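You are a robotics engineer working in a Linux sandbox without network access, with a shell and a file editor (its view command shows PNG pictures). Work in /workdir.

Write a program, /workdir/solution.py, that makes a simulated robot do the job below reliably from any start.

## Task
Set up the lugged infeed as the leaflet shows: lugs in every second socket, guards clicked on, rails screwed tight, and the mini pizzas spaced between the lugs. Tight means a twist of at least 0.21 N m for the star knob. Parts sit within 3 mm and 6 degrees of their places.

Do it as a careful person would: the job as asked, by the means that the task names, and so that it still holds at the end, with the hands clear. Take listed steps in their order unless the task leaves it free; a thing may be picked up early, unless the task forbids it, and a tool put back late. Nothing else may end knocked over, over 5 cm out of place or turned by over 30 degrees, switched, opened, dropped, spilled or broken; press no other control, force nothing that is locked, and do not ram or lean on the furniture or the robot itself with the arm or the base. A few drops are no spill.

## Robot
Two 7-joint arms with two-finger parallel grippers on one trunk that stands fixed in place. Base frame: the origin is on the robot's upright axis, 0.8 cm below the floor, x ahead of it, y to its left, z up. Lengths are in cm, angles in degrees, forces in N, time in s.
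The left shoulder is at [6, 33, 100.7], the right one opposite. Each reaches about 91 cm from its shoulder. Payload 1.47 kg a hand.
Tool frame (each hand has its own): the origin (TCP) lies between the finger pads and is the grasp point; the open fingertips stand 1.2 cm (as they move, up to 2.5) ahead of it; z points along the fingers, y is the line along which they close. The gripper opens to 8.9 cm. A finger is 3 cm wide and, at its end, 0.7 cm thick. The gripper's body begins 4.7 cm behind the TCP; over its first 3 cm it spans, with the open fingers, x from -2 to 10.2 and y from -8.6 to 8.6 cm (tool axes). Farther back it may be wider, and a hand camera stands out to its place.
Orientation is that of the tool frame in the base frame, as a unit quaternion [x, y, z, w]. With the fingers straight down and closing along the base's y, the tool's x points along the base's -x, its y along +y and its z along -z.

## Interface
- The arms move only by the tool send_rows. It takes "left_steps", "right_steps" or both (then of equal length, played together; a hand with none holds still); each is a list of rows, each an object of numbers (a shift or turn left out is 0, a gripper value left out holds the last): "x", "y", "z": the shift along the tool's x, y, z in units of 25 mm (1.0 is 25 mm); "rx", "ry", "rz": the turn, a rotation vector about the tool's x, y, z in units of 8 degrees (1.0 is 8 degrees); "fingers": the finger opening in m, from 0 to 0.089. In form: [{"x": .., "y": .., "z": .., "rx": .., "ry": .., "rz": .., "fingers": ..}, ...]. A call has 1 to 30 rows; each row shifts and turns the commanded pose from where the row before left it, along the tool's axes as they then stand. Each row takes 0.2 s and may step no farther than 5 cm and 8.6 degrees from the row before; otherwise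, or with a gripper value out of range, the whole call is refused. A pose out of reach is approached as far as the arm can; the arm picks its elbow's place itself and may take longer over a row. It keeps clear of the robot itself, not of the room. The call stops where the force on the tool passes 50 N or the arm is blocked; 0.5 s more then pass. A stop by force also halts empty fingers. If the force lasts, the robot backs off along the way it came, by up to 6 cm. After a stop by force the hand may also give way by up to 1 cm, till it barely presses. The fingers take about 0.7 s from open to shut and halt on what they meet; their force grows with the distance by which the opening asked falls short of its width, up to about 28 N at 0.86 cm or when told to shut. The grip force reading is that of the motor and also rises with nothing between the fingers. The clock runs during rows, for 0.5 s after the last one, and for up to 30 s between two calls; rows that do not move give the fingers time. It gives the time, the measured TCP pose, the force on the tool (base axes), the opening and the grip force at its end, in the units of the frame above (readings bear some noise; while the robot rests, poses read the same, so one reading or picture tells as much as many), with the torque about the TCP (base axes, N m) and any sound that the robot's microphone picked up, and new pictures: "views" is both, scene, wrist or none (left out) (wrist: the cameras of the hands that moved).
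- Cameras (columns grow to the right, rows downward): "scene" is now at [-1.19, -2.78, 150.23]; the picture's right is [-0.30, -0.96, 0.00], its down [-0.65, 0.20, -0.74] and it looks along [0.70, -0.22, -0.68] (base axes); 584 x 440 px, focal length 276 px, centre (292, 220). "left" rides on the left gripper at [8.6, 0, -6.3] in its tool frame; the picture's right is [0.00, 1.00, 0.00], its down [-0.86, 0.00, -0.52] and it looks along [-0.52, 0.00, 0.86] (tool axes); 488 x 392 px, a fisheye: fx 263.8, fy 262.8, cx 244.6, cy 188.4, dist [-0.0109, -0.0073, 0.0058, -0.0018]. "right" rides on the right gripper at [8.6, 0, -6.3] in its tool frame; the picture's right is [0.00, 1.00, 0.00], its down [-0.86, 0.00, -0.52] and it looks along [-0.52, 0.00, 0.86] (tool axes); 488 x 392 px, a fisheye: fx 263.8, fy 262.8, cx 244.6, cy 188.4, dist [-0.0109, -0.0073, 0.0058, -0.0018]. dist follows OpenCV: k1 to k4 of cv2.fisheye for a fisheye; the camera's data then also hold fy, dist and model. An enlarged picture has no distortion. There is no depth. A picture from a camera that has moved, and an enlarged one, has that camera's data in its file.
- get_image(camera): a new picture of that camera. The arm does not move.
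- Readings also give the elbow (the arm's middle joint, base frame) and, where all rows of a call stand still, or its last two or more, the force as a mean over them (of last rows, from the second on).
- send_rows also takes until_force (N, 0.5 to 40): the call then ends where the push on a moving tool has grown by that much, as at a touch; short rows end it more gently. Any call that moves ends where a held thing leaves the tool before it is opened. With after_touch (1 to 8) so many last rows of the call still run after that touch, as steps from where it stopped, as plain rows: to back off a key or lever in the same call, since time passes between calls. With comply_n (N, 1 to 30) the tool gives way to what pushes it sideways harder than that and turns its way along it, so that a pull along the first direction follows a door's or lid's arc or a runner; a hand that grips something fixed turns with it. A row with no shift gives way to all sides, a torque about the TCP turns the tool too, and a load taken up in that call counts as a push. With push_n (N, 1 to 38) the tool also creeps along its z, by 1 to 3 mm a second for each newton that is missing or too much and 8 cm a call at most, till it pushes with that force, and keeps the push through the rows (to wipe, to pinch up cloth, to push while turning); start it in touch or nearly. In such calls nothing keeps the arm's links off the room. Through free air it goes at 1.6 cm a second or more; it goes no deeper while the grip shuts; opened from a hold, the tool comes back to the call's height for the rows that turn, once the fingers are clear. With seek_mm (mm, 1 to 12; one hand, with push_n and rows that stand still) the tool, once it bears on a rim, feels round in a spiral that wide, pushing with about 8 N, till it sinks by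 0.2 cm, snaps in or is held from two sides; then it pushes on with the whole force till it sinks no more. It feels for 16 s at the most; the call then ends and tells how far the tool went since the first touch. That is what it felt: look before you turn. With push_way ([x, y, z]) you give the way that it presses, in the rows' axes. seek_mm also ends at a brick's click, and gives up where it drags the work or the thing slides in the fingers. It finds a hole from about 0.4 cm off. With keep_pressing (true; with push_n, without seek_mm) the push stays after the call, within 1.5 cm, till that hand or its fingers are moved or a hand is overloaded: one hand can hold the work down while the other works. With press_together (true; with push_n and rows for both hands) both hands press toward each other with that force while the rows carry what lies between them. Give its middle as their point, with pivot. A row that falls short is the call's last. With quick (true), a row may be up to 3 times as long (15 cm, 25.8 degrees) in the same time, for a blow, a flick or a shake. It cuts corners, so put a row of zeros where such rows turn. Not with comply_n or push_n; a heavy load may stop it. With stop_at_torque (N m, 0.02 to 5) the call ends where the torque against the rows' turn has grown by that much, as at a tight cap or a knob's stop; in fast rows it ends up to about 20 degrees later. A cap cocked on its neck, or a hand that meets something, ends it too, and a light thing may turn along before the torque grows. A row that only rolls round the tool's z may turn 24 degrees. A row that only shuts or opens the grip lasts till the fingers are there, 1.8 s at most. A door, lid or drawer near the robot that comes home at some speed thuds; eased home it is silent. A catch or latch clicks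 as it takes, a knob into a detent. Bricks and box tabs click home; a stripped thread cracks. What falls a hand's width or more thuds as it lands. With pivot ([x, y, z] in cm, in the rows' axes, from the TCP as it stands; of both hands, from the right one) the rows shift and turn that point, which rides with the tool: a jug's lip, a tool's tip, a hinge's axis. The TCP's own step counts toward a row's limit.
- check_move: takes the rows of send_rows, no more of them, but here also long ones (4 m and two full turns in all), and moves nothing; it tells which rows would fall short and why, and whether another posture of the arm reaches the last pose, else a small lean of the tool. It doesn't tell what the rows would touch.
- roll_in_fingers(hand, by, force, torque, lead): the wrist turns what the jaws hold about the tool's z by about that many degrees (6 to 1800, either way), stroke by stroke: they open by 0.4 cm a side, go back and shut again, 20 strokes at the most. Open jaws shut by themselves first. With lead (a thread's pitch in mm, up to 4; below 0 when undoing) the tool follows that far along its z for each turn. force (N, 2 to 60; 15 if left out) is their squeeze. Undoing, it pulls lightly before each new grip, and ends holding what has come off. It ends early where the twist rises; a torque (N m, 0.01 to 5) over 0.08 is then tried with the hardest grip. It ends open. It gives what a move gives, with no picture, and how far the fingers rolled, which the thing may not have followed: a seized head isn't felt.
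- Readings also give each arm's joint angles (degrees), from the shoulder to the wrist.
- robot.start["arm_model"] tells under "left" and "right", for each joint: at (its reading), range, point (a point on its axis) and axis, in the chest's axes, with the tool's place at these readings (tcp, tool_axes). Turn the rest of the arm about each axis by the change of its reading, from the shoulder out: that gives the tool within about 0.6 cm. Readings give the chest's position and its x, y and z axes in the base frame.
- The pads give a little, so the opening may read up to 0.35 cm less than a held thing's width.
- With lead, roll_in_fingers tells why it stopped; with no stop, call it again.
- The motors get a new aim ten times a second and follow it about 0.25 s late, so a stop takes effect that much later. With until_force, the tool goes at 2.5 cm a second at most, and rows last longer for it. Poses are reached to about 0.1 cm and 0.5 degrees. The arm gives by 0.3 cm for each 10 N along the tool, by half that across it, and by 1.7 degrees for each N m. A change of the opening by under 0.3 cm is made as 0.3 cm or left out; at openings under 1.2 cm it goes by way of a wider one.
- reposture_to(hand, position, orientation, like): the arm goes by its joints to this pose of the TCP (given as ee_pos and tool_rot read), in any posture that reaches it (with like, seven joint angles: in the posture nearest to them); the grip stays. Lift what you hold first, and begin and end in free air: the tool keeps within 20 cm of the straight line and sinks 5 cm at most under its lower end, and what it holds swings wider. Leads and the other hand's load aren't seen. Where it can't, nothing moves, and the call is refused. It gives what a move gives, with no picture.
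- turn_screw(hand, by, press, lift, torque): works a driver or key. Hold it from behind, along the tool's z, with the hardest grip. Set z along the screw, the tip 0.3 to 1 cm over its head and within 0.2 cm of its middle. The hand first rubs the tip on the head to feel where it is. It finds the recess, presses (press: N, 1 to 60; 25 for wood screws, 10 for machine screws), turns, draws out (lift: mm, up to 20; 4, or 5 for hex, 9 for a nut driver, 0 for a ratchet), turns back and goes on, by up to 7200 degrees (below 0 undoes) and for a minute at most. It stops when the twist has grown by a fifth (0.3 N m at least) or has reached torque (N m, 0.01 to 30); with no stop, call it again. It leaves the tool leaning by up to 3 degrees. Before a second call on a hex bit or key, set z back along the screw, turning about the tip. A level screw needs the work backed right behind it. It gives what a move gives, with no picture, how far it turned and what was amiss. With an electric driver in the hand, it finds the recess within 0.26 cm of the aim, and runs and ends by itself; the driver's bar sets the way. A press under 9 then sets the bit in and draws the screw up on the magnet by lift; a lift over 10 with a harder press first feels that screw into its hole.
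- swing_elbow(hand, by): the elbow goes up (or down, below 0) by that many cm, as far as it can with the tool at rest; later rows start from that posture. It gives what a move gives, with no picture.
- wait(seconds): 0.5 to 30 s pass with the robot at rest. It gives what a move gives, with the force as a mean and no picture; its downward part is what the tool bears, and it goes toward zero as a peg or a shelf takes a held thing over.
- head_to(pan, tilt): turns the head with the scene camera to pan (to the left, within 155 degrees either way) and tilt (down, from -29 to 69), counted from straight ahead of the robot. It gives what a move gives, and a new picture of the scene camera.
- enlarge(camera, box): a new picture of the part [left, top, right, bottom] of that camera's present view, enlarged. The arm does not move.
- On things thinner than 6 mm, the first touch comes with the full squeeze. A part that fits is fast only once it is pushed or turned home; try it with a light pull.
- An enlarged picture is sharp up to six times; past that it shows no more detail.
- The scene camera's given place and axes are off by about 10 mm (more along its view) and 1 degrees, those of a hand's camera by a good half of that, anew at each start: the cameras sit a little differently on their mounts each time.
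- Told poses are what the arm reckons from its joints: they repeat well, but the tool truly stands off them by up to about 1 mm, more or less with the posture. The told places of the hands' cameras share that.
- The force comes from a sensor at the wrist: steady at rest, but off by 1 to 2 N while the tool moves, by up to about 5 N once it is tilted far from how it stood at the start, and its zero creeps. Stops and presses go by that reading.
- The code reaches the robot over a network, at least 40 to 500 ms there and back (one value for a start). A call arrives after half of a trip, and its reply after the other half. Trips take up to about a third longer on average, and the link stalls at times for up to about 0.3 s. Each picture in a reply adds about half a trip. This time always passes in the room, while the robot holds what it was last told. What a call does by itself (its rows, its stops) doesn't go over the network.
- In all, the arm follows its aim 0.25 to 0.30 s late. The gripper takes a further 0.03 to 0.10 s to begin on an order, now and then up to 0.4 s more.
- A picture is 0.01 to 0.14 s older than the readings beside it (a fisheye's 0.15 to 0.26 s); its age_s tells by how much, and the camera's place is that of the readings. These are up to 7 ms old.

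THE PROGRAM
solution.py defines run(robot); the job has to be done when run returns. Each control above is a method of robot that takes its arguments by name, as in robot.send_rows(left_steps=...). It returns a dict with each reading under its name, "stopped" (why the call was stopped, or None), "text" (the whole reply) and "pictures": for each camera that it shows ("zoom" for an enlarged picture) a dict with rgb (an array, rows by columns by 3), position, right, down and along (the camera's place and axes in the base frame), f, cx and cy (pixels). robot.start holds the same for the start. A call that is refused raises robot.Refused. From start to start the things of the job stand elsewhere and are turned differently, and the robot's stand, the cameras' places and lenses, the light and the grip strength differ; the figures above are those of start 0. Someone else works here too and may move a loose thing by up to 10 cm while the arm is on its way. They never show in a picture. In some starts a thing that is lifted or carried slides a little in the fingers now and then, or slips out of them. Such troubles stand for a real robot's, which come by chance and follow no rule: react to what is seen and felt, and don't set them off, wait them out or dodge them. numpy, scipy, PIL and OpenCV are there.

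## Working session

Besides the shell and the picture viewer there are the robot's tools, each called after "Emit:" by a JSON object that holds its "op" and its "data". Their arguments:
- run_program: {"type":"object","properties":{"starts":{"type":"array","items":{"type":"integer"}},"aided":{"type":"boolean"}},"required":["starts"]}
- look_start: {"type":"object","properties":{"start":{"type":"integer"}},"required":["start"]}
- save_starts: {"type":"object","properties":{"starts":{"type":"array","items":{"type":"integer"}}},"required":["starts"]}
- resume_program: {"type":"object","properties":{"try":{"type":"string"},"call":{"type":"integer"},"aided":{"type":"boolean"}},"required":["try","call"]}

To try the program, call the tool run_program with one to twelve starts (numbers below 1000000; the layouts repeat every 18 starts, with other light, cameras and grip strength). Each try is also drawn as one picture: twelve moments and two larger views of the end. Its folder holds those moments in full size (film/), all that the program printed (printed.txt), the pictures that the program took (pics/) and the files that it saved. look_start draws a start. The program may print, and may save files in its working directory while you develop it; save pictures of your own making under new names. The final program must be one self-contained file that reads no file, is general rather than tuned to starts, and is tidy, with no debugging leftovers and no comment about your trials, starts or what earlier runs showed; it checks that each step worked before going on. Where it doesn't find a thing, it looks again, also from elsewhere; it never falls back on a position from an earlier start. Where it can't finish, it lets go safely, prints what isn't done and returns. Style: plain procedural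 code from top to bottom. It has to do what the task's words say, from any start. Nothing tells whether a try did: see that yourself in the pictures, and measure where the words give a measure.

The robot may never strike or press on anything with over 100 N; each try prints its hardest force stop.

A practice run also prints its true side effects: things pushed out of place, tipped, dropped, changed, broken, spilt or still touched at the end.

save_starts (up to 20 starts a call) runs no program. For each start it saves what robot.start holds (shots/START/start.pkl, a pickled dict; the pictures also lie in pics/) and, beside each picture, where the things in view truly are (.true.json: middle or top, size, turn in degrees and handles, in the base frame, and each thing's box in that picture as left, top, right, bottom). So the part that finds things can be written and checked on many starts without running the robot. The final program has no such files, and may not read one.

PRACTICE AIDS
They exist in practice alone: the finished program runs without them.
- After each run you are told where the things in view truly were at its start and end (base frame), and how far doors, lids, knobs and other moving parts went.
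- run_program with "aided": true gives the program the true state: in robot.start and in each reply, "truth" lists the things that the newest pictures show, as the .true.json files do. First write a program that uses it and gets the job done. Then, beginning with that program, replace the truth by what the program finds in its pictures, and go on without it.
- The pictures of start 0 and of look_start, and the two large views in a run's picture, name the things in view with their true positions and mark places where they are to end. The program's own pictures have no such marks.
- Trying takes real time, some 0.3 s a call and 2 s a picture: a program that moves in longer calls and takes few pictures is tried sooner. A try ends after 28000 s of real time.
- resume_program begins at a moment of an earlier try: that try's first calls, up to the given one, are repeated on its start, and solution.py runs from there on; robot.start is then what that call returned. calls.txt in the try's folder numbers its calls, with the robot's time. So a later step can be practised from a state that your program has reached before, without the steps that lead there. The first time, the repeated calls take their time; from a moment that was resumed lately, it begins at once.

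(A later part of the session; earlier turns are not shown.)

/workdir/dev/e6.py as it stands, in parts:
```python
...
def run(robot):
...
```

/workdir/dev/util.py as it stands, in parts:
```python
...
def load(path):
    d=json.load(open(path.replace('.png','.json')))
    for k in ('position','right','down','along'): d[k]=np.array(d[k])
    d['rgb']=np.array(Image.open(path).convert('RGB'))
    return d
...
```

```bash
cd /workdir && cat dev/e6.py && cat dev/util.py && cat dev/ba0.py && cat dev/ba1.py && ls -la --time-style=full-iso runs/012*
```

```text
import pickle
def run(robot):
    np.set_printoptions(suppress=True,precision=2,linewidth=200)
    arms={n:make_arm(robot,n) for n in SHOULDERS}
    T=robot.start['truth']; Lg=np.array([t['centre'] for t in T if t['name']=='pusher lug']); yaw=T[0]['yaw']
    bed=upright(apply(upright(Lg.mean(0),yaw),[39.45,4.05,1.8]),yaw); H=yaw+90; DATA=[]
    def shot(arm,tag,box=None):
        r=robot.enlarge(camera=arm.name,box=box) if box else robot.get_image(camera=arm.name)
        DATA.append(dict(tag=tag,hand=arm.name,pic=list(r['pictures'].values())[0],truth=r['truth'],pose=arm.pose,opening=arm.opening,camera=arm.camera))
        return r['truth']
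    def viewpose(arm,pt,dist,heading,tilt):
        P=tool_pose((0,0,0),heading,lean(tilt,heading)); P[:3,3]=pt-apply(P@arm.camera,(0,-.1*dist,dist)); return within_reach(arm,P)
    def park(arm):
        a=outward(arm,bed[:3,3])+(75 if arm.name=='left' else -75)
        travel(arm,tool_pose(apply(upright(arm.shoulder,a),(56,0,-2)),a),97)
    def best(p): return min(arms.values(),key=lambda a:norm(a.shoulder-p))
    for a in arms.values():
        if norm(a.shoulder-bed[:3,3])<85 or a.name=='right': park(a); print(a.name,a.joints,a.stopped)
    sc=robot.get_image(camera='scene'); pic=sc['pictures']['scene']; d=apply(bed,(0,40,8))-pic['position']; u=pic['cx']+pic['f']*(d@pic['right'])/(d@pic['along']); v=pic['cy']+pic['f']*(d@pic['down'])/(d@pic['along'])
    T=robot.enlarge(camera='scene',box=[int(u-70),int(v-52),int(u+70),int(v+52)])
    T=robot.enlarge(camera='scene',box=[int(u-150),int(v-20),int(u+30),int(v+150)])['truth']+robot.enlarge(camera='scene',box=[int(u-10),int(v-20),int(u+170),int(v+150)])['truth']+robot.start['truth']
    for side in (-1,1):
        arm=best(apply(bed,(side*25,0,0)))
        for tag,pt,dist,h,t,bx in (('wide',(side*15,0,0),28,H,31,None),('wide',(side*38,2,TABLE_Z),33,H,31,None),('wide',(side*22,-14,TABLE_Z),31,H,31,None),('cal',(side*17,0,0),19,H,25,[95,30,395,290]),('cal',(side*17,0,0),19,H-90,5,[115,10,375,290]),('cal',(side*17,0,0),19,H+90,5,[115,10,375,290])):
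            travel(arm,viewpose(arm,apply(bed,pt),dist,h,t),bed[2,3]+8,8.9); shot(arm,tag,bx)
            if arm.stopped or not is_at(arm,arm.aim): print('  view',tag,arm.stopped,arm.joints,arm.pose[:3,3]-arm.aim[:3,3])
        for name,w0,w1,tip,per in ((('lug',2.6,0,.3,360),('guard',7,0,-.4,180),('knob',5,0,.2,60)) if side<0 else (('pizza',6.8,4.85,-.6,1),('knob',5,0,.2,60),('guard',7,0,-.4,180))):
            ref=apply(bed,(side*35,-10,0))
            near=lambda T,ref:min([t for t in T if name in t['name']],key=lambda t:norm(t['centre']-ref),default=None)
            t=near(T,ref)
            if t is None: continue
            for k,hh in enumerate((10,3.5)):
                y=t['yaw']+(0 if name=='guard' else 90); h=H+wrap(y-H,per)
                if name=='knob': h=H+side*90+wrap(y-H-side*90,60)
                G=tool_pose(t['centre']+(tip+tip_ahead(w0-2))*UP,h)
                travel(arm,raised(G,hh),bed[2,3]+8 if k==0 else 0,w0)
                t2=near(shot(arm,name+str(k),[125,60,365,300] if k else None),np.array(t['centre'])) or t
                if norm(np.array(t2['centre'])-t['centre'])>.15: print('  MOVED',name,k,t['centre'],t['yaw'],t2['centre'],t2['yaw'])
                t=t2
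            G=tool_pose(t['centre']+(tip+tip_ahead(w0-2))*UP,h)
            move(arm,raised(G,3.5)); move(arm,G,until_force=6)
            if arm.stopped or not is_at(arm,G): print('  down',name,arm.stopped,arm.joints,arm.pose[:3,3]-G[:3,3])
            grip(arm,w1); out=[]; c0=apply(inv(arm.pose),t['centre'])
            shot(arm,name+'grip',[155,130,335,310])
            for dst in (raised(G,9),shifted(G,bed[:3,:3]@[-side*14,3,9]),raised(G,9)):
                move(arm,dst,2.5); hd=[l for l in arm.text.split('\n') if l.startswith('heard')]
                t2=near(shot(arm,name+'held',[155,130,335,310]),apply(arm.pose,c0))
                dd=None if t2 is None else apply(inv(arm.pose),t2['centre'])-c0
                if dd is None or norm(dd)>.2 or arm.stopped or t2['tilt']>1: print('  SLIP',name,len(out),dd,t2 and t2['tilt'],arm.opening,arm.squeeze,arm.stopped,hd)
                out.append(dd)
            move(arm,raised(G,2)); move(arm,G,until_force=4); grip(arm,w0); move(arm,raised(G,9))
        park(arm)
    pickle.dump((bed,DATA),open('data.pkl','wb'))
import numpy as np, cv2, json, sys, pickle
from PIL import Image
sys.path.insert(0,'/workdir/dev')
from lib0 import project
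def load(path):
    d=json.load(open(path.replace('.png','.json')))
    for k in ('position','right','down','along'): d[k]=np.array(d[k])
    d['rgb']=np.array(Image.open(path).convert('RGB'))
    return d
def ortho(pic, c, yaw, z, L, W, res):
    a=np.radians(yaw); u=np.array([np.cos(a),np.sin(a),0]); v=np.array([-np.sin(a),np.cos(a),0])
    us=np.arange(-L/2,L/2,res); vs=np.arange(W/2,-W/2,-res)
    U,V=np.meshgrid(us,vs)
    P=np.array([c[0],c[1],z])+U[...,None]*u+V[...,None]*v
    q=project(pic,P.reshape(-1,3)).reshape(*U.shape,2).astype(np.float32)
    return cv2.remap(pic['rgb'],q[...,0],q[...,1],cv2.INTER_LINEAR)
def truth(s):
    th={}
    for c in ('scene','left','right'):
        for t in json.load(open(f'/workdir/shots/{s}/pics/000_{c}.true.json'))['things']:
            th[(t['name'],tuple(t['centre']))]=t
    return list(th.values())
def hit(pic,uv,z):
    d=pic['along']+pic['right']*(uv[0]-pic['cx'])/pic['f']+pic['down']*(uv[1]-pic['cy'])/pic['f']
    return pic['position']+d*(z-pic['position'][2])/d[2]
import sys; sys.path.insert(0,'/workdir/dev')
from util import *
from lib0 import *
from scipy.optimize import least_squares
D='/workdir/runs/008_start0/'
V=[]
for n in [f'cal{k}' for k in range(10)]+[f'lcal{k}' for k in range(8)]:
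    z,r,_=pickle.load(open(D+n+'.pkl','rb')); z['hand']='left' if n[0]=='l' else 'right'; z['n']=n
    p,R=pose(r,z['hand']); A=np.c_[z['right'],z['down'],z['along']]
    z['tp'],z['tR']=p,R
    V.append(z)
def cam(z,m):
    A=np.c_[z['right'],z['down'],z['along']]
    A=Rot.from_matrix(A).as_matrix()
    return z['position']+A@m[:3], A@Rot.from_rotvec(m[3:6],degrees=True).as_matrix()
def proj(z,m,P,off=(0,0)):
    c,A=cam(z,m); q=(P-c)@A
    return q[:,:2]/q[:,2:]*z['f']+[z['cx']+off[0],z['cy']+off[1]]
def W(b,P): return Rot.from_euler('z',b[3],degrees=True).apply(P)+b[:3]
def model(g):
    pitch,a,b,c,d=g; P=[];N=[]
    for k in range(-5,6):
        for (hu,hv,s) in((a,b,1),(c,d,-1)):
            for t in np.linspace(-.7,.7,5):
                for sg in(-1,1):
                    P.append([k*pitch+sg*hu,t*hv,0]);N.append([sg*s,0,0])
                    P.append([k*pitch+t*hu,sg*hv,0]);N.append([0,sg*s,0])
    return np.array(P),np.array(N,float)
def edges(img,p,n,reach):
    s=np.arange(-reach-1,reach+1.01,.5)
    q=(p[:,None]+s[None,:,None]*n[:,None]).astype(np.float32)
    t=np.c_[-n[:,1],n[:,0]].astype(np.float32)
    pr=np.mean([cv2.remap(img,*(q+k*t[:,None]).transpose(2,0,1),cv2.INTER_LINEAR) for k in(-2,-1,0,1,2)],0)
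    g=np.linalg.norm(pr[:,2:]-pr[:,:-2],axis=2); s=s[1:-1]
    g=cv2.GaussianBlur(g,(5,1),1)
    i=np.clip(g.argmax(1),1,len(s)-2); r=np.arange(len(p))
    a,b,c=g[r,i-1],g[r,i],g[r,i+1]
    d=s[i]+.5*np.clip((a-c)/(2*(a-2*b+c)-1e-9),-1,1)
    ok=(b>a)&(b>=c)&(b>3)&(p>4).all(1)&(p<483).all(1)
    return p+d[:,None]*n,ok
def brown(rgb):
    f=cv2.GaussianBlur(rgb.astype(np.float32),(0,0),1.2)+5
    x=np.log(f[...,0]/f[...,2]); return ((x>.17)&(x<.6)).astype(np.float32)
if __name__=='__main__':
    for z in V[:2]:
        A=np.c_[z['right'],z['down'],z['along']]; print(z['tR'].T@(z['position']-z['tp']), (z['tR'].T@A).round(4))
    a=hit(V[0],(288,353),78.8); s0=np.array([68.9,6.58,78.8]); print(a,np.linalg.norm(a-s0))
    bed=np.r_[(a+s0)/2,np.degrees(np.arctan2(*(a-s0)[1::-1]))]; g=np.array([5,1.5,1.45,.65,.95]); print(bed)
    P,N=model(g); obs=[]
    for z in V:
        b=bed.copy(); zz=dict(z,rgb=brown(z['rgb'])); res=.05
        o=ortho(zz,b,b[3],b[2],58,7,res); us=np.arange(-27,27,res); vs=np.arange(1.5,-1.5,-res)
        T=((abs((us+2.5)%5-2.5)<1.5)[None]&(abs(vs)<1.45)[:,None]).astype(np.float32)
        c=cv2.matchTemplate(o,T,cv2.TM_CCORR); j,i=np.unravel_index(c.argmax(),c.shape)
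        b[:3]=W(b,[i*res-2,2-j*res,0]); m=np.zeros(6); img=z['rgb'].astype(np.float32)
        Bm=cv2.dilate(brown(z['rgb']),np.ones((5,5)))
        for reach in(6,5,3,2,1.5):
            p=proj(z,m,W(b,P)); T_=np.cross(N,[0,0,1]); t=proj(z,m,W(b,P+.01*T_))-p; t/=np.linalg.norm(t,axis=1)[:,None]; n=np.c_[-t[:,1],t[:,0]]
            e,ok=edges(img,np.clip(p,-1e3,1e3),n,reach)
            ok&=((W(b,P)-z['position'])@z['along']>1)
            ok[ok]&=Bm[p[ok,1].astype(int),p[ok,0].astype(int)]>0
            f=lambda m:np.r_[((proj(z,m,W(b,P[ok]))-e[ok])*n[ok]).sum(1),m[:3]/1,m[3:]/1]
            s=least_squares(f,m,loss='cauchy',f_scale=reach/4); m=s.x
        print(z['n'],ok.sum(),np.median(abs(s.fun)).round(2),m.round(2))
        obs.append((ok,e[ok],n[ok]))
    def f(x,free):
        P,_=model(x[16:21]); out=[]
        for k,(z,(ok,e,n)) in enumerate(zip(V,obs)):
            m=x[:6] if z['hand']=='right' else x[6:12]
            d=x[23+3*k:26+3*k]
            out.append(((proj(z,m,W(x[12:16],P[ok])+d,x[21:23])-e)*n).sum(1))
        return np.r_[np.concatenate(out),x[23:]/free, x[21:23]*1e2]
    x=np.r_[np.zeros(12),bed,g,0,0,np.zeros(3*len(V))]
    s=least_squares(f,x,args=(.0001,)); 
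    np.set_printoptions(suppress=True,precision=3,linewidth=150)
    print(s.x[:6],s.x[6:12],s.x[12:16],s.x[16:23],np.median(abs(s.fun)))
    s=least_squares(f,s.x,args=(.1,),loss='soft_l1',f_scale=.5); x=s.x
    print(x[:6],x[6:12],x[12:16],x[16:23],np.median(abs(s.fun))); print(x[23:].reshape(-1,3))
    np.save('/workdir/dev/ba0.npy',x)
import sys; sys.path.insert(0,'/workdir/dev')
from ba0 import *
from scipy import ndimage as ndi
def plan(z,m,b,us,vs):
    U,Vv=np.meshgrid(us,vs); P=W(b,np.c_[U.ravel(),Vv.ravel(),0*U.ravel()])
    c,A=cam(z,m); q=proj(z,m,P); q[(P-c)@A[:,2]<1]=-9
    q=q.reshape(*U.shape,2).astype(np.float32)
    return cv2.remap(z['rgb'].astype(np.float32),q[...,0],q[...,1],cv2.INTER_LINEAR)
def first_step(pr):
    """pr: profile (n,3) from inside of the face outward; index of first edge"""
    ref=pr[:4].mean(0); d=np.linalg.norm(pr-ref,axis=1)/np.linalg.norm(ref)
    k=np.argmax(d>.07)
    if k==0: return np.nan
    g=np.linalg.norm(ndi.gaussian_filter1d(pr,1,axis=0,order=1),axis=1)
    while k<len(g)-2 and g[k+1]>g[k]: k+=1
    while k>1 and g[k-1]>g[k]: k-=1
    if k>=len(g)-1: return np.nan
    return k+(g[k-1]-g[k+1])/(2*(g[k-1]-2*g[k]+g[k+1])-1e-9)
def sockets(z,m,b,res=.025):
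    out={}
    for k in range(-5,6):
        s=np.arange(-3.2,3.201,res); o=plan(z,m,b,s+5*k,s)
        f=cv2.GaussianBlur(o,(0,0),1.5)+5; x=np.log(f[...,0]/f[...,2]); B=(x>.15)&(x<.6)
        if B.mean()<.08: continue
        B&=f[...,0]>.8*np.percentile(f[...,0][B],70)
        t=np.arange(-1.7,1.701,res); T=((abs(t)<1.55)[None]&(abs(t)<1.45)[:,None])&~((abs(t)<.65)[None]&(abs(t)<.95)[:,None])
        c=cv2.matchTemplate(B.astype(np.float32),np.where(T,1,-.5).astype(np.float32),cv2.TM_CCORR)/T.sum()
        j,i=np.unravel_index(c.argmax(),c.shape)
        if c.max()<.55: continue
        j+=len(t)//2;i+=len(t)//2; E=[]
        for img,a,bb,mid,w in((o,j,i,44,20),(o.transpose(1,0,2),i,j,48,14)):
            line=img[a-w:a+w+1].mean(0); e=[]
            for sg in(-1,1):
                for d in(sg,-sg):
                    idx=bb+sg*mid+d*np.arange(-2,30); idx=idx[(idx>=0)&(idx<len(line))]
                    e.append(s[0]+res*(idx[0]+d*first_step(line[idx])))
            E.append(e)
        E=np.array(E); outer=(E[:,0]+E[:,2])/2; inner=(E[:,1]+E[:,3])/2
        if not np.all(abs(outer-inner)<.06): continue
        out[k]=(proj(z,m,W(b,np.r_[(inner+outer)/2+[5*k,0],0][None]))[0],outer-inner,E[:,2]-E[:,0],E[:,3]-E[:,1])
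    return out
np.set_printoptions(suppress=True,precision=3,linewidth=150)
if __name__=='__main__':
  x=np.r_[np.zeros(12),66,-17.84,79,-96.4,5,0,0,np.zeros(3*len(V))]
  for it in range(2):
    O=[sockets(z,x[:6] if z['hand']=='right' else x[6:12],x[12:16]) for z in V]
    print([list(o) for o in O]); A=np.array([np.r_[v[1:]] for o in O for v in o.values()]); print(A.mean(0),A.std(0))
    def f(x,free):
        out=[]
        for k,(z,o) in enumerate(zip(V,O)):
            if not o: continue
            m=x[:6] if z['hand']=='right' else x[6:12]
            P=np.array([[i*x[16],0,0] for i in o])
            out.append((proj(z,m,W(x[12:16],P)+x[19+3*k:22+3*k],x[17:19])-[v[0] for v in o.values()]).ravel()/.2)
        return np.r_[np.concatenate(out),x[19:]/free, x[17:19]*1e2,x[:12]/.5]
    for free in(.0001,.02):
        s=least_squares(f,x,args=(free,)); x=s.x; n=2*sum(map(len,O))
        print(x[:6],x[6:12],x[12:17],np.sqrt(np.mean(s.fun[:n]**2))*.2); 
    print(np.sqrt(np.diag(np.linalg.inv(s.jac.T@s.jac)))[:17])
  print(x[19:].reshape(-1,3).T); np.save('/workdir/dev/ba1.npy',x)
runs/012_start1:
total 33448
drwxr-xr-x  4 agent agent     4096 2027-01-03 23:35:00.045537015 +0000 .
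drwxr-xr-x 12 agent agent     4096 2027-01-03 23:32:53.877532404 +0000 ..
-rw-r--r--  1 agent agent     2864 1970-01-01 00:00:00.000000000 +0000 calls.txt
-rw-r--r--  1 agent agent 32747282 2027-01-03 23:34:49.765536639 +0000 data.pkl
drwxr-xr-x  2 agent agent     4096 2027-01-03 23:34:59.997537013 +0000 film
-rw-r--r--  1 agent agent  1465748 1970-01-01 00:00:00.000000000 +0000 film.png
drwxr-xr-x  2 agent agent     4096 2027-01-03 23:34:44.875142589 +0000 pics
-rw-r--r--  1 agent agent     2112 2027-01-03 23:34:44.881536461 +0000 printed.txt
-rw-r--r--  1 agent agent    12153 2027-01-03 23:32:53.356241556 +0000 solution.py

runs/012_start17:
total 33396
drwxr-xr-x  4 agent agent     4096 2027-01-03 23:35:05.857537228 +0000 .
drwxr-xr-x 12 agent agent     4096 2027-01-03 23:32:53.877532404 +0000 ..
-rw-r--r--  1 agent agent     2798 1970-01-01 00:00:00.000000000 +0000 calls.txt
-rw-r--r--  1 agent agent 32744719 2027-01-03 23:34:55.017536831 +0000 data.pkl
drwxr-xr-x  2 agent agent     4096 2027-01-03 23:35:05.813537226 +0000 film
-rw-r--r--  1 agent agent  1411688 1970-01-01 00:00:00.000000000 +0000 film.png
drwxr-xr-x  2 agent agent     4096 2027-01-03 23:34:50.114575967 +0000 pics
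-rw-r--r--  1 agent agent     1626 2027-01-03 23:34:50.121536652 +0000 printed.txt
-rw-r--r--  1 agent agent    12153 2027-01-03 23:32:53.886250875 +0000 solution.py

runs/012_start2:
total 33456
drwxr-xr-x  4 agent agent     4096 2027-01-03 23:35:15.829537592 +0000 .
drwxr-xr-x 12 agent agent     4096 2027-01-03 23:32:53.877532404 +0000 ..
-rw-r--r--  1 agent agent     2870 1970-01-01 00:00:00.000000000 +0000 calls.txt
-rw-r--r--  1 agent agent 32747282 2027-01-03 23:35:04.429537175 +0000 data.pkl
drwxr-xr-x  2 agent agent     4096 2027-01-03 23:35:15.813537591 +0000 film
-rw-r--r--  1 agent agent  1471025 1970-01-01 00:00:00.000000000 +0000 film.png
drwxr-xr-x  2 agent agent     4096 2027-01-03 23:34:58.205541815 +0000 pics
-rw-r--r--  1 agent agent     1477 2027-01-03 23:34:58.213536948 +0000 printed.txt
-rw-r--r--  1 agent agent    12153 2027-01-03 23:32:53.888151965 +0000 solution.py

runs/012_start5:
total 33472
drwxr-xr-x  4 agent agent     4096 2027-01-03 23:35:09.337537355 +0000 .
drwxr-xr-x 12 agent agent     4096 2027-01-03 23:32:53.877532404 +0000 ..
-rw-r--r--  1 agent agent     2844 1970-01-01 00:00:00.000000000 +0000 calls.txt
-rw-r--r--  1 agent agent 32747282 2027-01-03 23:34:58.745536968 +0000 data.pkl
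drwxr-xr-x  2 agent agent     4096 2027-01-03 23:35:09.321537354 +0000 film
-rw-r--r--  1 agent agent  1490521 1970-01-01 00:00:00.000000000 +0000 film.png
drwxr-xr-x  2 agent agent     4096 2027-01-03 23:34:52.773506869 +0000 pics
-rw-r--r--  1 agent agent     1719 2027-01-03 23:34:36.721536163 +0000 printed.txt
-rw-r--r--  1 agent agent    12153 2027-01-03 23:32:53.020602356 +0000 solution.py
```

```bash
cd /workdir && ls runs/012_start1/pics | head -20 && python3 dev/mont.py /tmp/m.png 2 runs/012_start1/pics/*zoom.png 2>/dev/null; python3 - <<'E'
import glob,subprocess
fs=[sorted(glob.glob(f'/workdir/runs/012_start{s}/pics/*zoom.png'))[0] for s in (1,2,5,17)]
print(fs); subprocess.run(['python3','/workdir/dev/mont.py','/tmp/m.png','2']+fs)
E
cat dev/mont.py; cat dev/lib0.py; cat dev/layouts.py
```

```text
000_left.json
000_left.png
000_right.json
000_right.png
000_scene.json
000_scene.png
005_scene.json
005_scene.png
006_zoom.json
006_zoom.png
007_zoom.json
007_zoom.png
008_zoom.json
008_zoom.png
011_left.json
011_left.png
013_left.json
013_left.png
016_left.json
016_left.png
['/workdir/runs/012_start1/pics/006_zoom.png', '/workdir/runs/012_start2/pics/006_zoom.png', '/workdir/runs/012_start5/pics/007_zoom.png', '/workdir/runs/012_start17/pics/003_zoom.png']
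import sys, numpy as np
from PIL import Image, ImageDraw
out, cols = sys.argv[1], int(sys.argv[2])
args = sys.argv[3:]
size=None; rot=False
while args[0].startswith('-'):
    a=args.pop(0)
    if a=='-r': rot=True
    else: size=int(a[1:])
ims=[Image.open(f).convert('RGB') for f in args]
if rot: ims=[i.rotate(180) for i in ims]
if size: ims=[i.resize((size,int(size*i.height/i.width)),Image.LANCZOS) for i in ims]
w=max(i.width for i in ims); h=max(i.height for i in ims)
M=Image.new('RGB',(w*cols,h*((len(ims)+cols-1)//cols)))
for k,i in enumerate(ims):
    ImageDraw.Draw(i).text((3,3),args[k].split('/')[-1],fill=(255,0,255))
    M.paste(i,(w*(k%cols),h*(k//cols)))
M.save(out)
import numpy as np, cv2, pickle
from scipy.spatial.transform import Rotation as Rot

def pose(r, hand):
    return np.array(r[hand+'_ee_pos'], float), Rot.from_quat(r[hand+'_tool_rot']).as_matrix()

def down(yaw=0.0, tilt=0.0, toward=0.0):
    R = Rot.from_euler('z', yaw, degrees=True).as_matrix() @ np.diag([-1.0, 1.0, -1.0])
    a = np.radians(toward)
    axis = np.array([np.sin(a), -np.cos(a), 0.0])
    return Rot.from_rotvec(axis*np.radians(tilt)).as_matrix() @ R

def rows_between(p0, R0, p1, R1, step=3.0, turn=7.0):
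    rv = Rot.from_matrix(R0.T @ R1).as_rotvec()
    n = int(max(1, np.ceil(np.linalg.norm(p1-p0)/step), np.ceil(np.degrees(np.linalg.norm(rv))/turn)))
    rows = []
    for i in range(n):
        R = R0 @ Rot.from_rotvec(rv*i/n).as_matrix()
        d = R.T @ (p1-p0)/n/2.5
        t = np.degrees(rv)/n/8
        rows.append(dict(zip(('x','y','z','rx','ry','rz'), map(float, (*d, *t)))))
    return rows

class S: r=None
def go(robot, hand, p, R=None, step=3.0, fingers=None, **kw):
    p0, R0 = pose(S.r, hand)
    R = R0 if R is None else R
    rows = rows_between(p0, R0, np.array(p, float), R, step)
    if fingers is not None: rows[0]['fingers']=fingers/100
    for i in range(0, len(rows), 30):
        S.r = robot.send_rows(**{hand+'_steps': rows[i:i+30]}, **kw)
        if S.r['stopped']: break
    q, Q = pose(S.r, hand)
    print('go', hand, np.round(p,2), '->', q, 'rot err', np.round(np.degrees(Rot.from_matrix(Q@R.T).as_rotvec()),2), S.r['stopped'], 'F', S.r[hand+'_wrist_force'], 'J', S.r[hand+'_joint angles'], 't', S.r['time'])
    return S.r
def grip(robot, hand, w):
    S.r = robot.send_rows(**{hand+'_steps': [{'fingers': w/100}]})
    print('grip', w, S.r[hand+'_opening'], S.r[hand+'_grip_force'], S.r[hand+'_wrist_force'], S.r[hand+'_ee_pos'], S.r['stopped'])
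    return S.r
def project(pic, P):
    d = np.atleast_2d(P) - pic['position']
    x, y, z = d@pic['right'], d@pic['down'], d@pic['along']
    if pic.get('model') == 'fisheye':
        r = np.hypot(x, y)+1e-12
        th = np.arctan2(r, z); k = pic['dist']
        td = th*(1+k[0]*th**2+k[1]*th**4+k[2]*th**6+k[3]*th**8)
        return np.c_[pic['cx']+pic['f']*td*x/r, pic['cy']+pic['fy']*td*y/r]
    return np.c_[pic['cx']+pic['f']*x/z, pic['cy']+pic.get('fy',pic['f'])*y/z]
def zoom_at(robot, cam, pic, P, half):
    u, v = project(pic, np.array(P,float))[0]
    h, w = pic['rgb'].shape[:2]
    hv = half*h/w
    u = np.clip(u, half, w-half); v = np.clip(v, hv, h-hv)
    r = robot.enlarge(camera=cam, box=[int(u-half), int(v-hv), int(u+half), int(v+hv)])
    z = r['pictures']['zoom']
    print('zoom', {k:(v if k!='rgb' else v.shape) for k,v in z.items()}, r['text'])
    return z

SH = {'left': np.array([6.0, 33.0, 100.7]), 'right': np.array([6.0, -33.0, 100.7])}
def wrap(a): return (a+180) % 360 - 180
def tool(heading, tilt=0.0, toward=None):
    """camera side (tool x) points to heading; fingers lean by tilt toward a bearing."""
    a = np.radians(heading if toward is None else toward)
    return (Rot.from_rotvec(np.radians(tilt)*np.array([np.sin(a), -np.cos(a), 0]))*Rot.from_euler('z', heading, degrees=True)).as_matrix() @ np.diag([1.0,-1,-1])
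def split(R):
    z = R[:,2]; ax = np.cross([0,0,-1.0], z); s = np.linalg.norm(ax)
    sw = ax/s*np.arctan2(s, -z[2]) if s > 1e-9 else np.zeros(3)
    x = Rot.from_rotvec(-sw).apply(R[:,0])
    return sw, np.degrees(np.arctan2(x[1], x[0]))
def bearing(hand, p): return np.degrees(np.arctan2(p[1]-SH[hand][1], p[0]-SH[hand][0]))
def rows_of(poses):
    rows = []
    for (p,R),(q,Q) in zip(poses, poses[1:]):
        d = R.T@(q-p)/2.5; t = Rot.from_matrix(R.T@Q).as_rotvec(degrees=True)/8
        rows.append(dict(zip(('x','y','z','rx','ry','rz'), map(float, (*d, *t)))))
    return rows
def mv(robot, hand, p, R=None, step=3.0, fingers=None, still=0, quiet=False, **kw):
    p = np.array(p, float)
    p0, R0 = pose(S.r, hand); R = R0 if R is None else R
    s0,h0 = split(R0); s1,h1 = split(R)
    sg = 1 if hand=='left' else -1
    j = sg*S.r[hand+'_joint angles'][6] - wrap(bearing(hand,p)-bearing(hand,p0))
    dh = wrap(h1-h0)
    if abs(dh)>20: dh = wrap(j+dh)-j
    n = int(max(1, np.ceil(np.linalg.norm(p-p0)/step), np.ceil((abs(dh)+np.degrees(np.linalg.norm(s1-s0)))/8)))
    P = [(p0+(p-p0)*t, Rot.from_rotvec(s0+(s1-s0)*t).as_matrix()@tool(h0+dh*t)) for t in np.linspace(0,1,n+1)]
    rows = rows_of(P)+[{'x':0.0}]*still
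    if fingers is not None: rows[0]['fingers']=fingers/100
    for i in range(0, len(rows), 30):
        S.r = robot.send_rows(**{hand+'_steps': rows[i:i+30]}, **kw)
        if S.r['stopped']: break
    q, Q = pose(S.r, hand)
    if not quiet or S.r['stopped']: print('mv', hand, np.round(p,2), 'err', np.round(q-p,2), np.round(np.degrees(Rot.from_matrix(Q@R.T).as_rotvec()),1), S.r['stopped'], 'F', S.r[hand+'_wrist_force'], 'J', np.round(S.r[hand+'_joint angles']).astype(int), 't', S.r['time'])
    return S.r
def snap(robot, cam, box, name=None):
    r = robot.enlarge(camera=cam, box=box) if box else robot.get_image(camera=cam)
    z = r['pictures']['zoom' if box else cam]
    if name: pickle.dump((z, {k:v for k,v in S.r.items() if k!='pictures'}, {k:v for k,v in r.items() if k!='pictures'}), open(name+'.pkl','wb'))
    return z

BED = np.array([65.725,-17.61,79.55,-96.21])
def B(u,v,z): return Rot.from_euler('z',BED[3],degrees=True).apply([u,v,z])+BED[:3]
def Binv(p): return Rot.from_euler('z',-BED[3],degrees=True).apply(np.array(p)-BED[:3])
H = BED[3]+90
def tipz(w): return np.sqrt(5.5**2-(w/2-.9)**2)-3.0
UP=np.array([0,0,1.0])
def extra(r):
    std=('time','left_','right_','chest','head','left j','right j')
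    return [l for l in r['text'].split('\n') if not l.startswith(std)]
def tr(robot,name,near=None,cam='scene'):
    T=[t for t in robot.get_image(camera=cam)['truth'] if name in t['name']]
    if near is not None: T=sorted(T,key=lambda t:np.linalg.norm(np.array(t['centre'])-near))[:1]
    for t in T: print('   truth',t['name'],t['centre'],'bed',np.round(Binv(t['centre']),2),t['yaw'],t['tilt'],t['foot_top_z'],{k:v for k,v in t.items() if k not in('name','centre','size','yaw','tilt','foot_top_z')})
    return T
def rel(robot,hand,d,step=3.0,**kw):
    p,R=pose(S.r,hand); r=mv(robot,hand,p+np.array(d,float),R,step,**kw); e=extra(r)
    if e: print('   ',e)
    return r
import sys,os; sys.path.insert(0,'/workdir/dev')
from util import *
from lib0 import *
np.set_printoptions(suppress=True,precision=1,linewidth=170)
STANDS=list(range(18))+[32,68]
def bed_of(s):
    T=truth(s); Lg=np.array([t['centre'] for t in T if t['name']=='pusher lug'])
    c=Lg.mean(0); y0=[t['yaw'] for t in T if t['name']=='pusher lug'][0]
    q=Rot.from_euler('z',-y0,degrees=True).apply(Lg-c); m=np.c_[np.sign(q[:,0])*2.5,np.round(q[:,1]/4.5)*4.5]
    yaw=y0+np.degrees(np.sum(m[:,0]*q[:,1]-m[:,1]*q[:,0])/np.sum(m*m))
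    return np.r_[c+Rot.from_euler('z',yaw,degrees=True).apply([39.4,4.05,1.85]),yaw],T
def Wb(b,p): return Rot.from_euler('z',b[3],degrees=True).apply(p)+b[:3]
def Lb(b,p): return Rot.from_euler('z',-b[3],degrees=True).apply(np.array(p)-b[:3])
def stretch(hand,p,z):
    a=p-24.68*z-SH[hand]; al=a@z
    return np.hypot(al,np.linalg.norm(a-al*z)-7.6)
def zdir(t,toward): return tool(0,t,toward)[:,2]
def need(hand,tip,toward,lim=64.2,ahead=2.4):
    for t in range(0,75):
        z=zdir(t,toward)
        if stretch(hand,tip-ahead*z,z)<lim: return t
    return 99
if __name__=='__main__':
  for s in STANDS:
    b,T=bed_of(s); print(s,'bed',b,end=' | ')
    for t in T:
        if t['name']=='guide rail':
            r=np.r_[t['centre'],t['yaw']]; bar=Wb(r,[0,1.95,-.3]); h=min(SH,key=lambda h:np.linalg.norm(bar-SH[h]))
            tw=(t['yaw']+180)%180-90
            print('rail',Lb(b,bar)[:2],round(wrap(t['yaw']-b[3])),h[0],need(h,bar,tw,ahead=2.0),end=' ')
    print('| studs',[min(need(h,p,bearing(h,p),ahead=1.8) for h in SH) for p in (Wb(b,[u,6.55,3.5]) for u in(-15,15))],end=' ')
    print('farbar',min(need(h,Wb(b,[0,3.8,2]),b[3]+90) for h in SH),'guards',[Lb(b,t['centre'])[:2] for t in T if 'guard' in t['name']])
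```

View /workdir/start0/pics/000_scene.png

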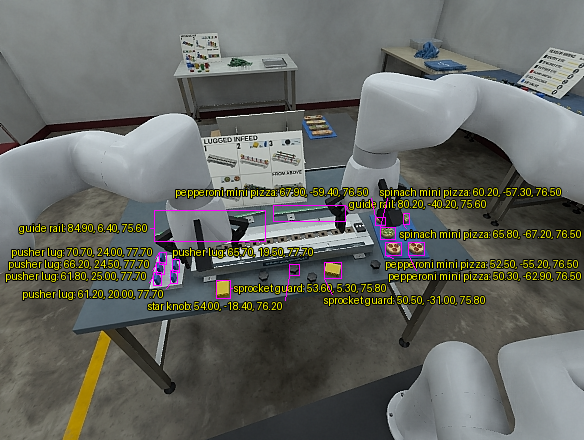

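View /tmp/m.png

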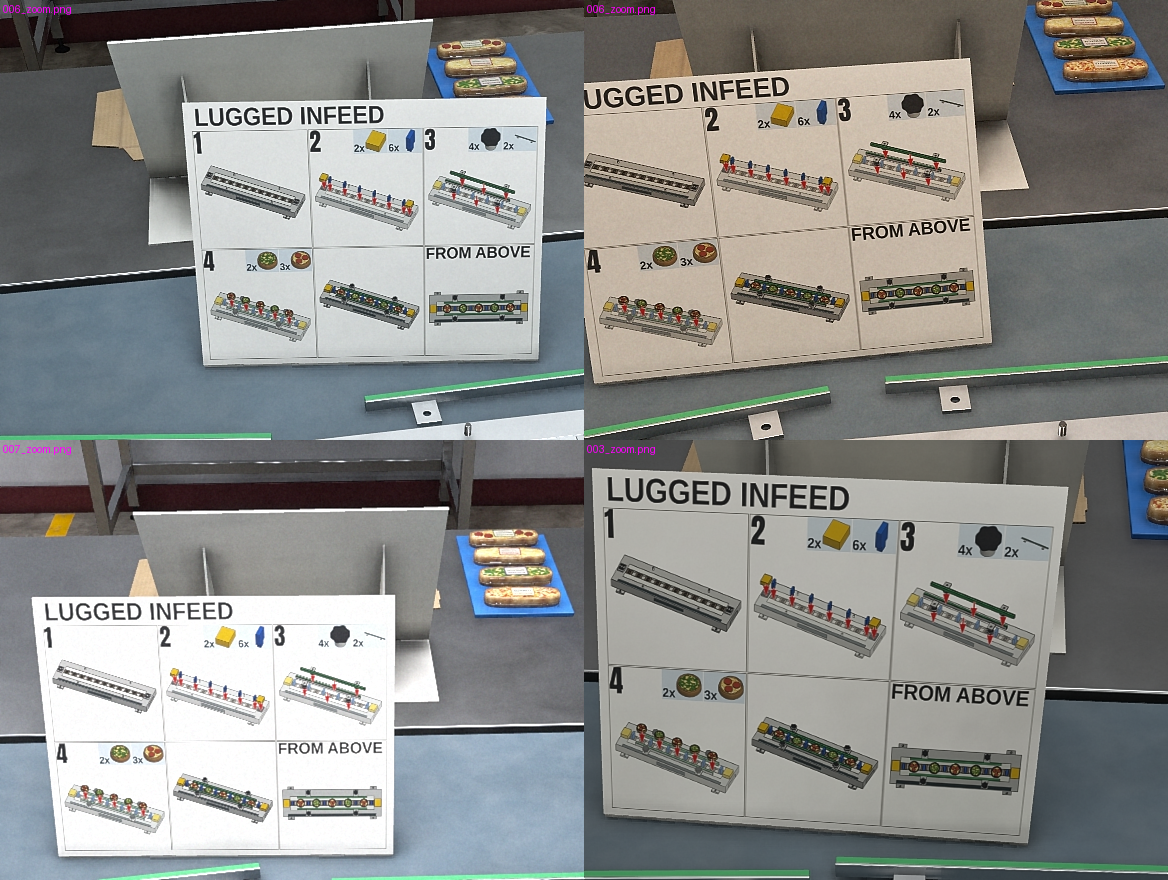

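```bash
cd /workdir && cat > dev/show.py <<'E'
import pickle,sys,numpy as np,cv2
from PIL import Image, ImageDraw
def sheet(ims,cols,out,size=None,labels=None):
    ims=[Image.fromarray(np.clip(i,0,255).astype(np.uint8)).convert('RGB') for i in ims]
    if size: ims=[i.resize((size,int(size*i.height/i.width)),Image.LANCZOS) for i in ims]
    w=max(i.width for i in ims); h=max(i.height for i in ims)
    M=Image.new('RGB',(w*cols,h*((len(ims)+cols-1)//cols)))
    for k,i in enumerate(ims):
        if labels: ImageDraw.Draw(i).text((3,3),str(labels[k]),fill=(255,0,255))
        M.paste(i,(w*(k%cols),h*(k//cols)))
    M.save(out)
E
python3 - <<'E'
import sys; sys.path.insert(0,'/workdir/dev')
from show import *
ims=[];lab=[]
for s in (1,2,5,17):
    bed,D=pickle.load(open(f'/workdir/runs/012_start{s}/data.pkl','rb'))
    if s==1: print([(i,d['tag'],d['hand']) for i,d in enumerate(D)])
    W=[d for d in D if d['tag']=='wide']
    for k in (0,1,4,5): ims.append(W[k]['pic']['rgb']); lab.append((s,k))
sheet(ims,4,'/tmp/m.png',440,lab)
E
```

```text
[(0, 'wide', 'left'), (1, 'wide', 'left'), (2, 'wide', 'left'), (3, 'cal', 'left'), (4, 'cal', 'left'), (5, 'cal', 'left'), (6, 'lug0', 'left'), (7, 'lug1', 'left'), (8, 'luggrip', 'left'), (9, 'lugheld', 'left'), (10, 'lugheld', 'left'), (11, 'lugheld', 'left'), (12, 'guard0', 'left'), (13, 'guard1', 'left'), (14, 'guardgrip', 'left'), (15, 'guardheld', 'left'), (16, 'guardheld', 'left'), (17, 'guardheld', 'left'), (18, 'knob0', 'left'), (19, 'knob1', 'left'), (20, 'knobgrip', 'left'), (21, 'knobheld', 'left'), (22, 'knobheld', 'left'), (23, 'knobheld', 'left'), (24, 'wide', 'right'), (25, 'wide', 'right'), (26, 'wide', 'right'), (27, 'cal', 'right'), (28, 'cal', 'right'), (29, 'cal', 'right'), (30, 'pizza0', 'right'), (31, 'pizza1',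 'right'), (32, 'pizzagrip', 'right'), (33, 'pizzaheld', 'right'), (34, 'pizzaheld', 'right'), (35, 'pizzaheld', 'right'), (36, 'knob0', 'right'), (37, 'knob1', 'right'), (38, 'knobgrip', 'right'), (39, 'knobheld', 'right'), (40, 'knobheld', 'right'), (41, 'knobheld', 'right'), (42, 'guard0', 'right'), (43, 'guard1', 'right'), (44, 'guardgrip', 'right'), (45, 'guardheld', 'right'), (46, 'guardheld', 'right'), (47, 'guardheld', 'right')]
```

View /tmp/m.png

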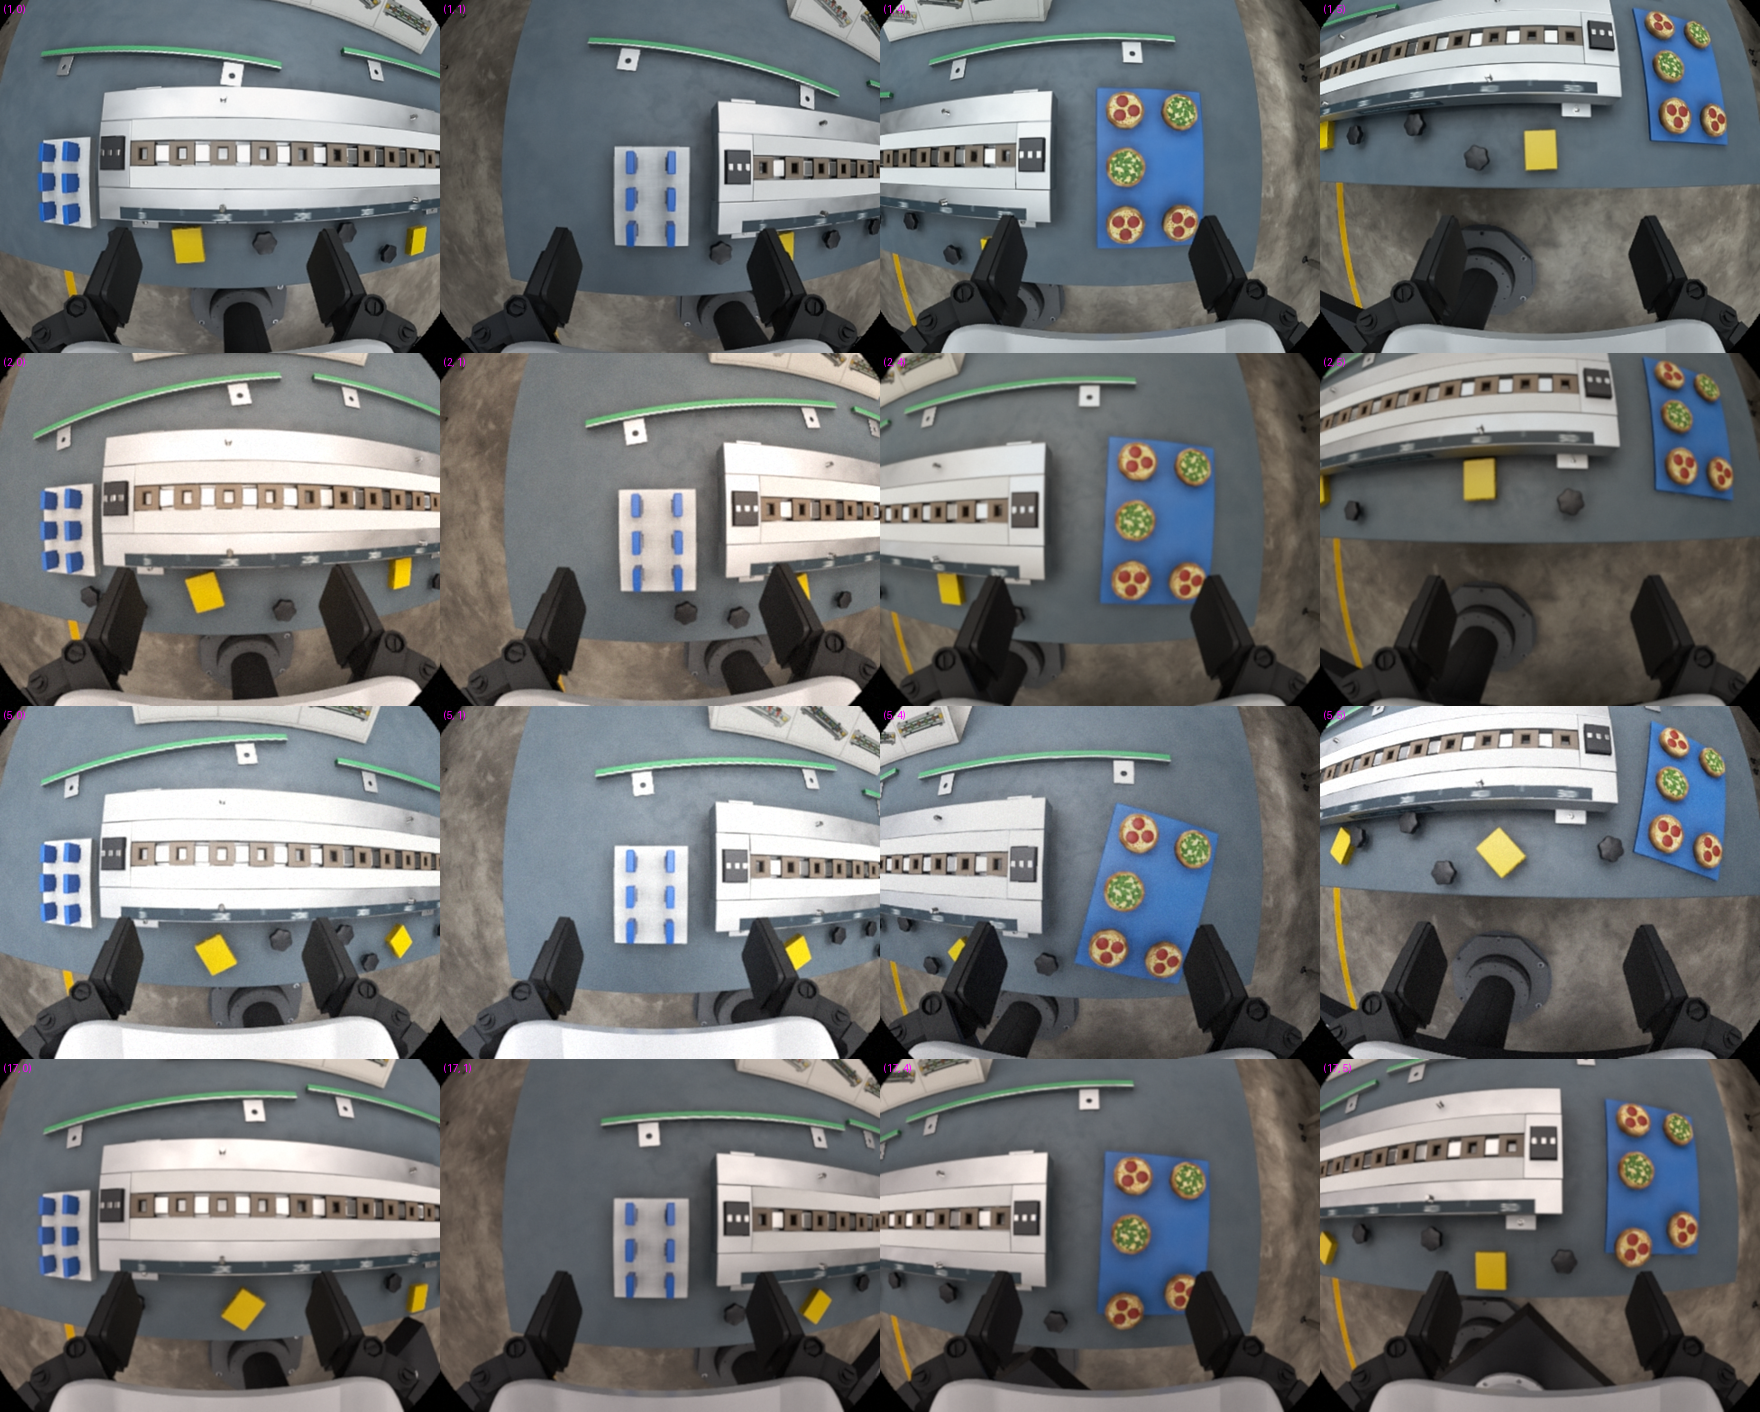

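```bash
cd /workdir && python3 - <<'E'
import sys; sys.path.insert(0,'/workdir/dev')
from show import *
ims=[];lab=[]
for s in (1,2,5):
    bed,D=pickle.load(open(f'/workdir/runs/012_start{s}/data.pkl','rb'))
    for k in (3,4,6,7,9,12,13,15,18,19,21,30,31,33): ims.append(D[k]['pic']['rgb']); lab.append((s,D[k]['tag']))
sheet(ims,7,'/tmp/m.png',270,lab)
E
```

```text
(no output)
```

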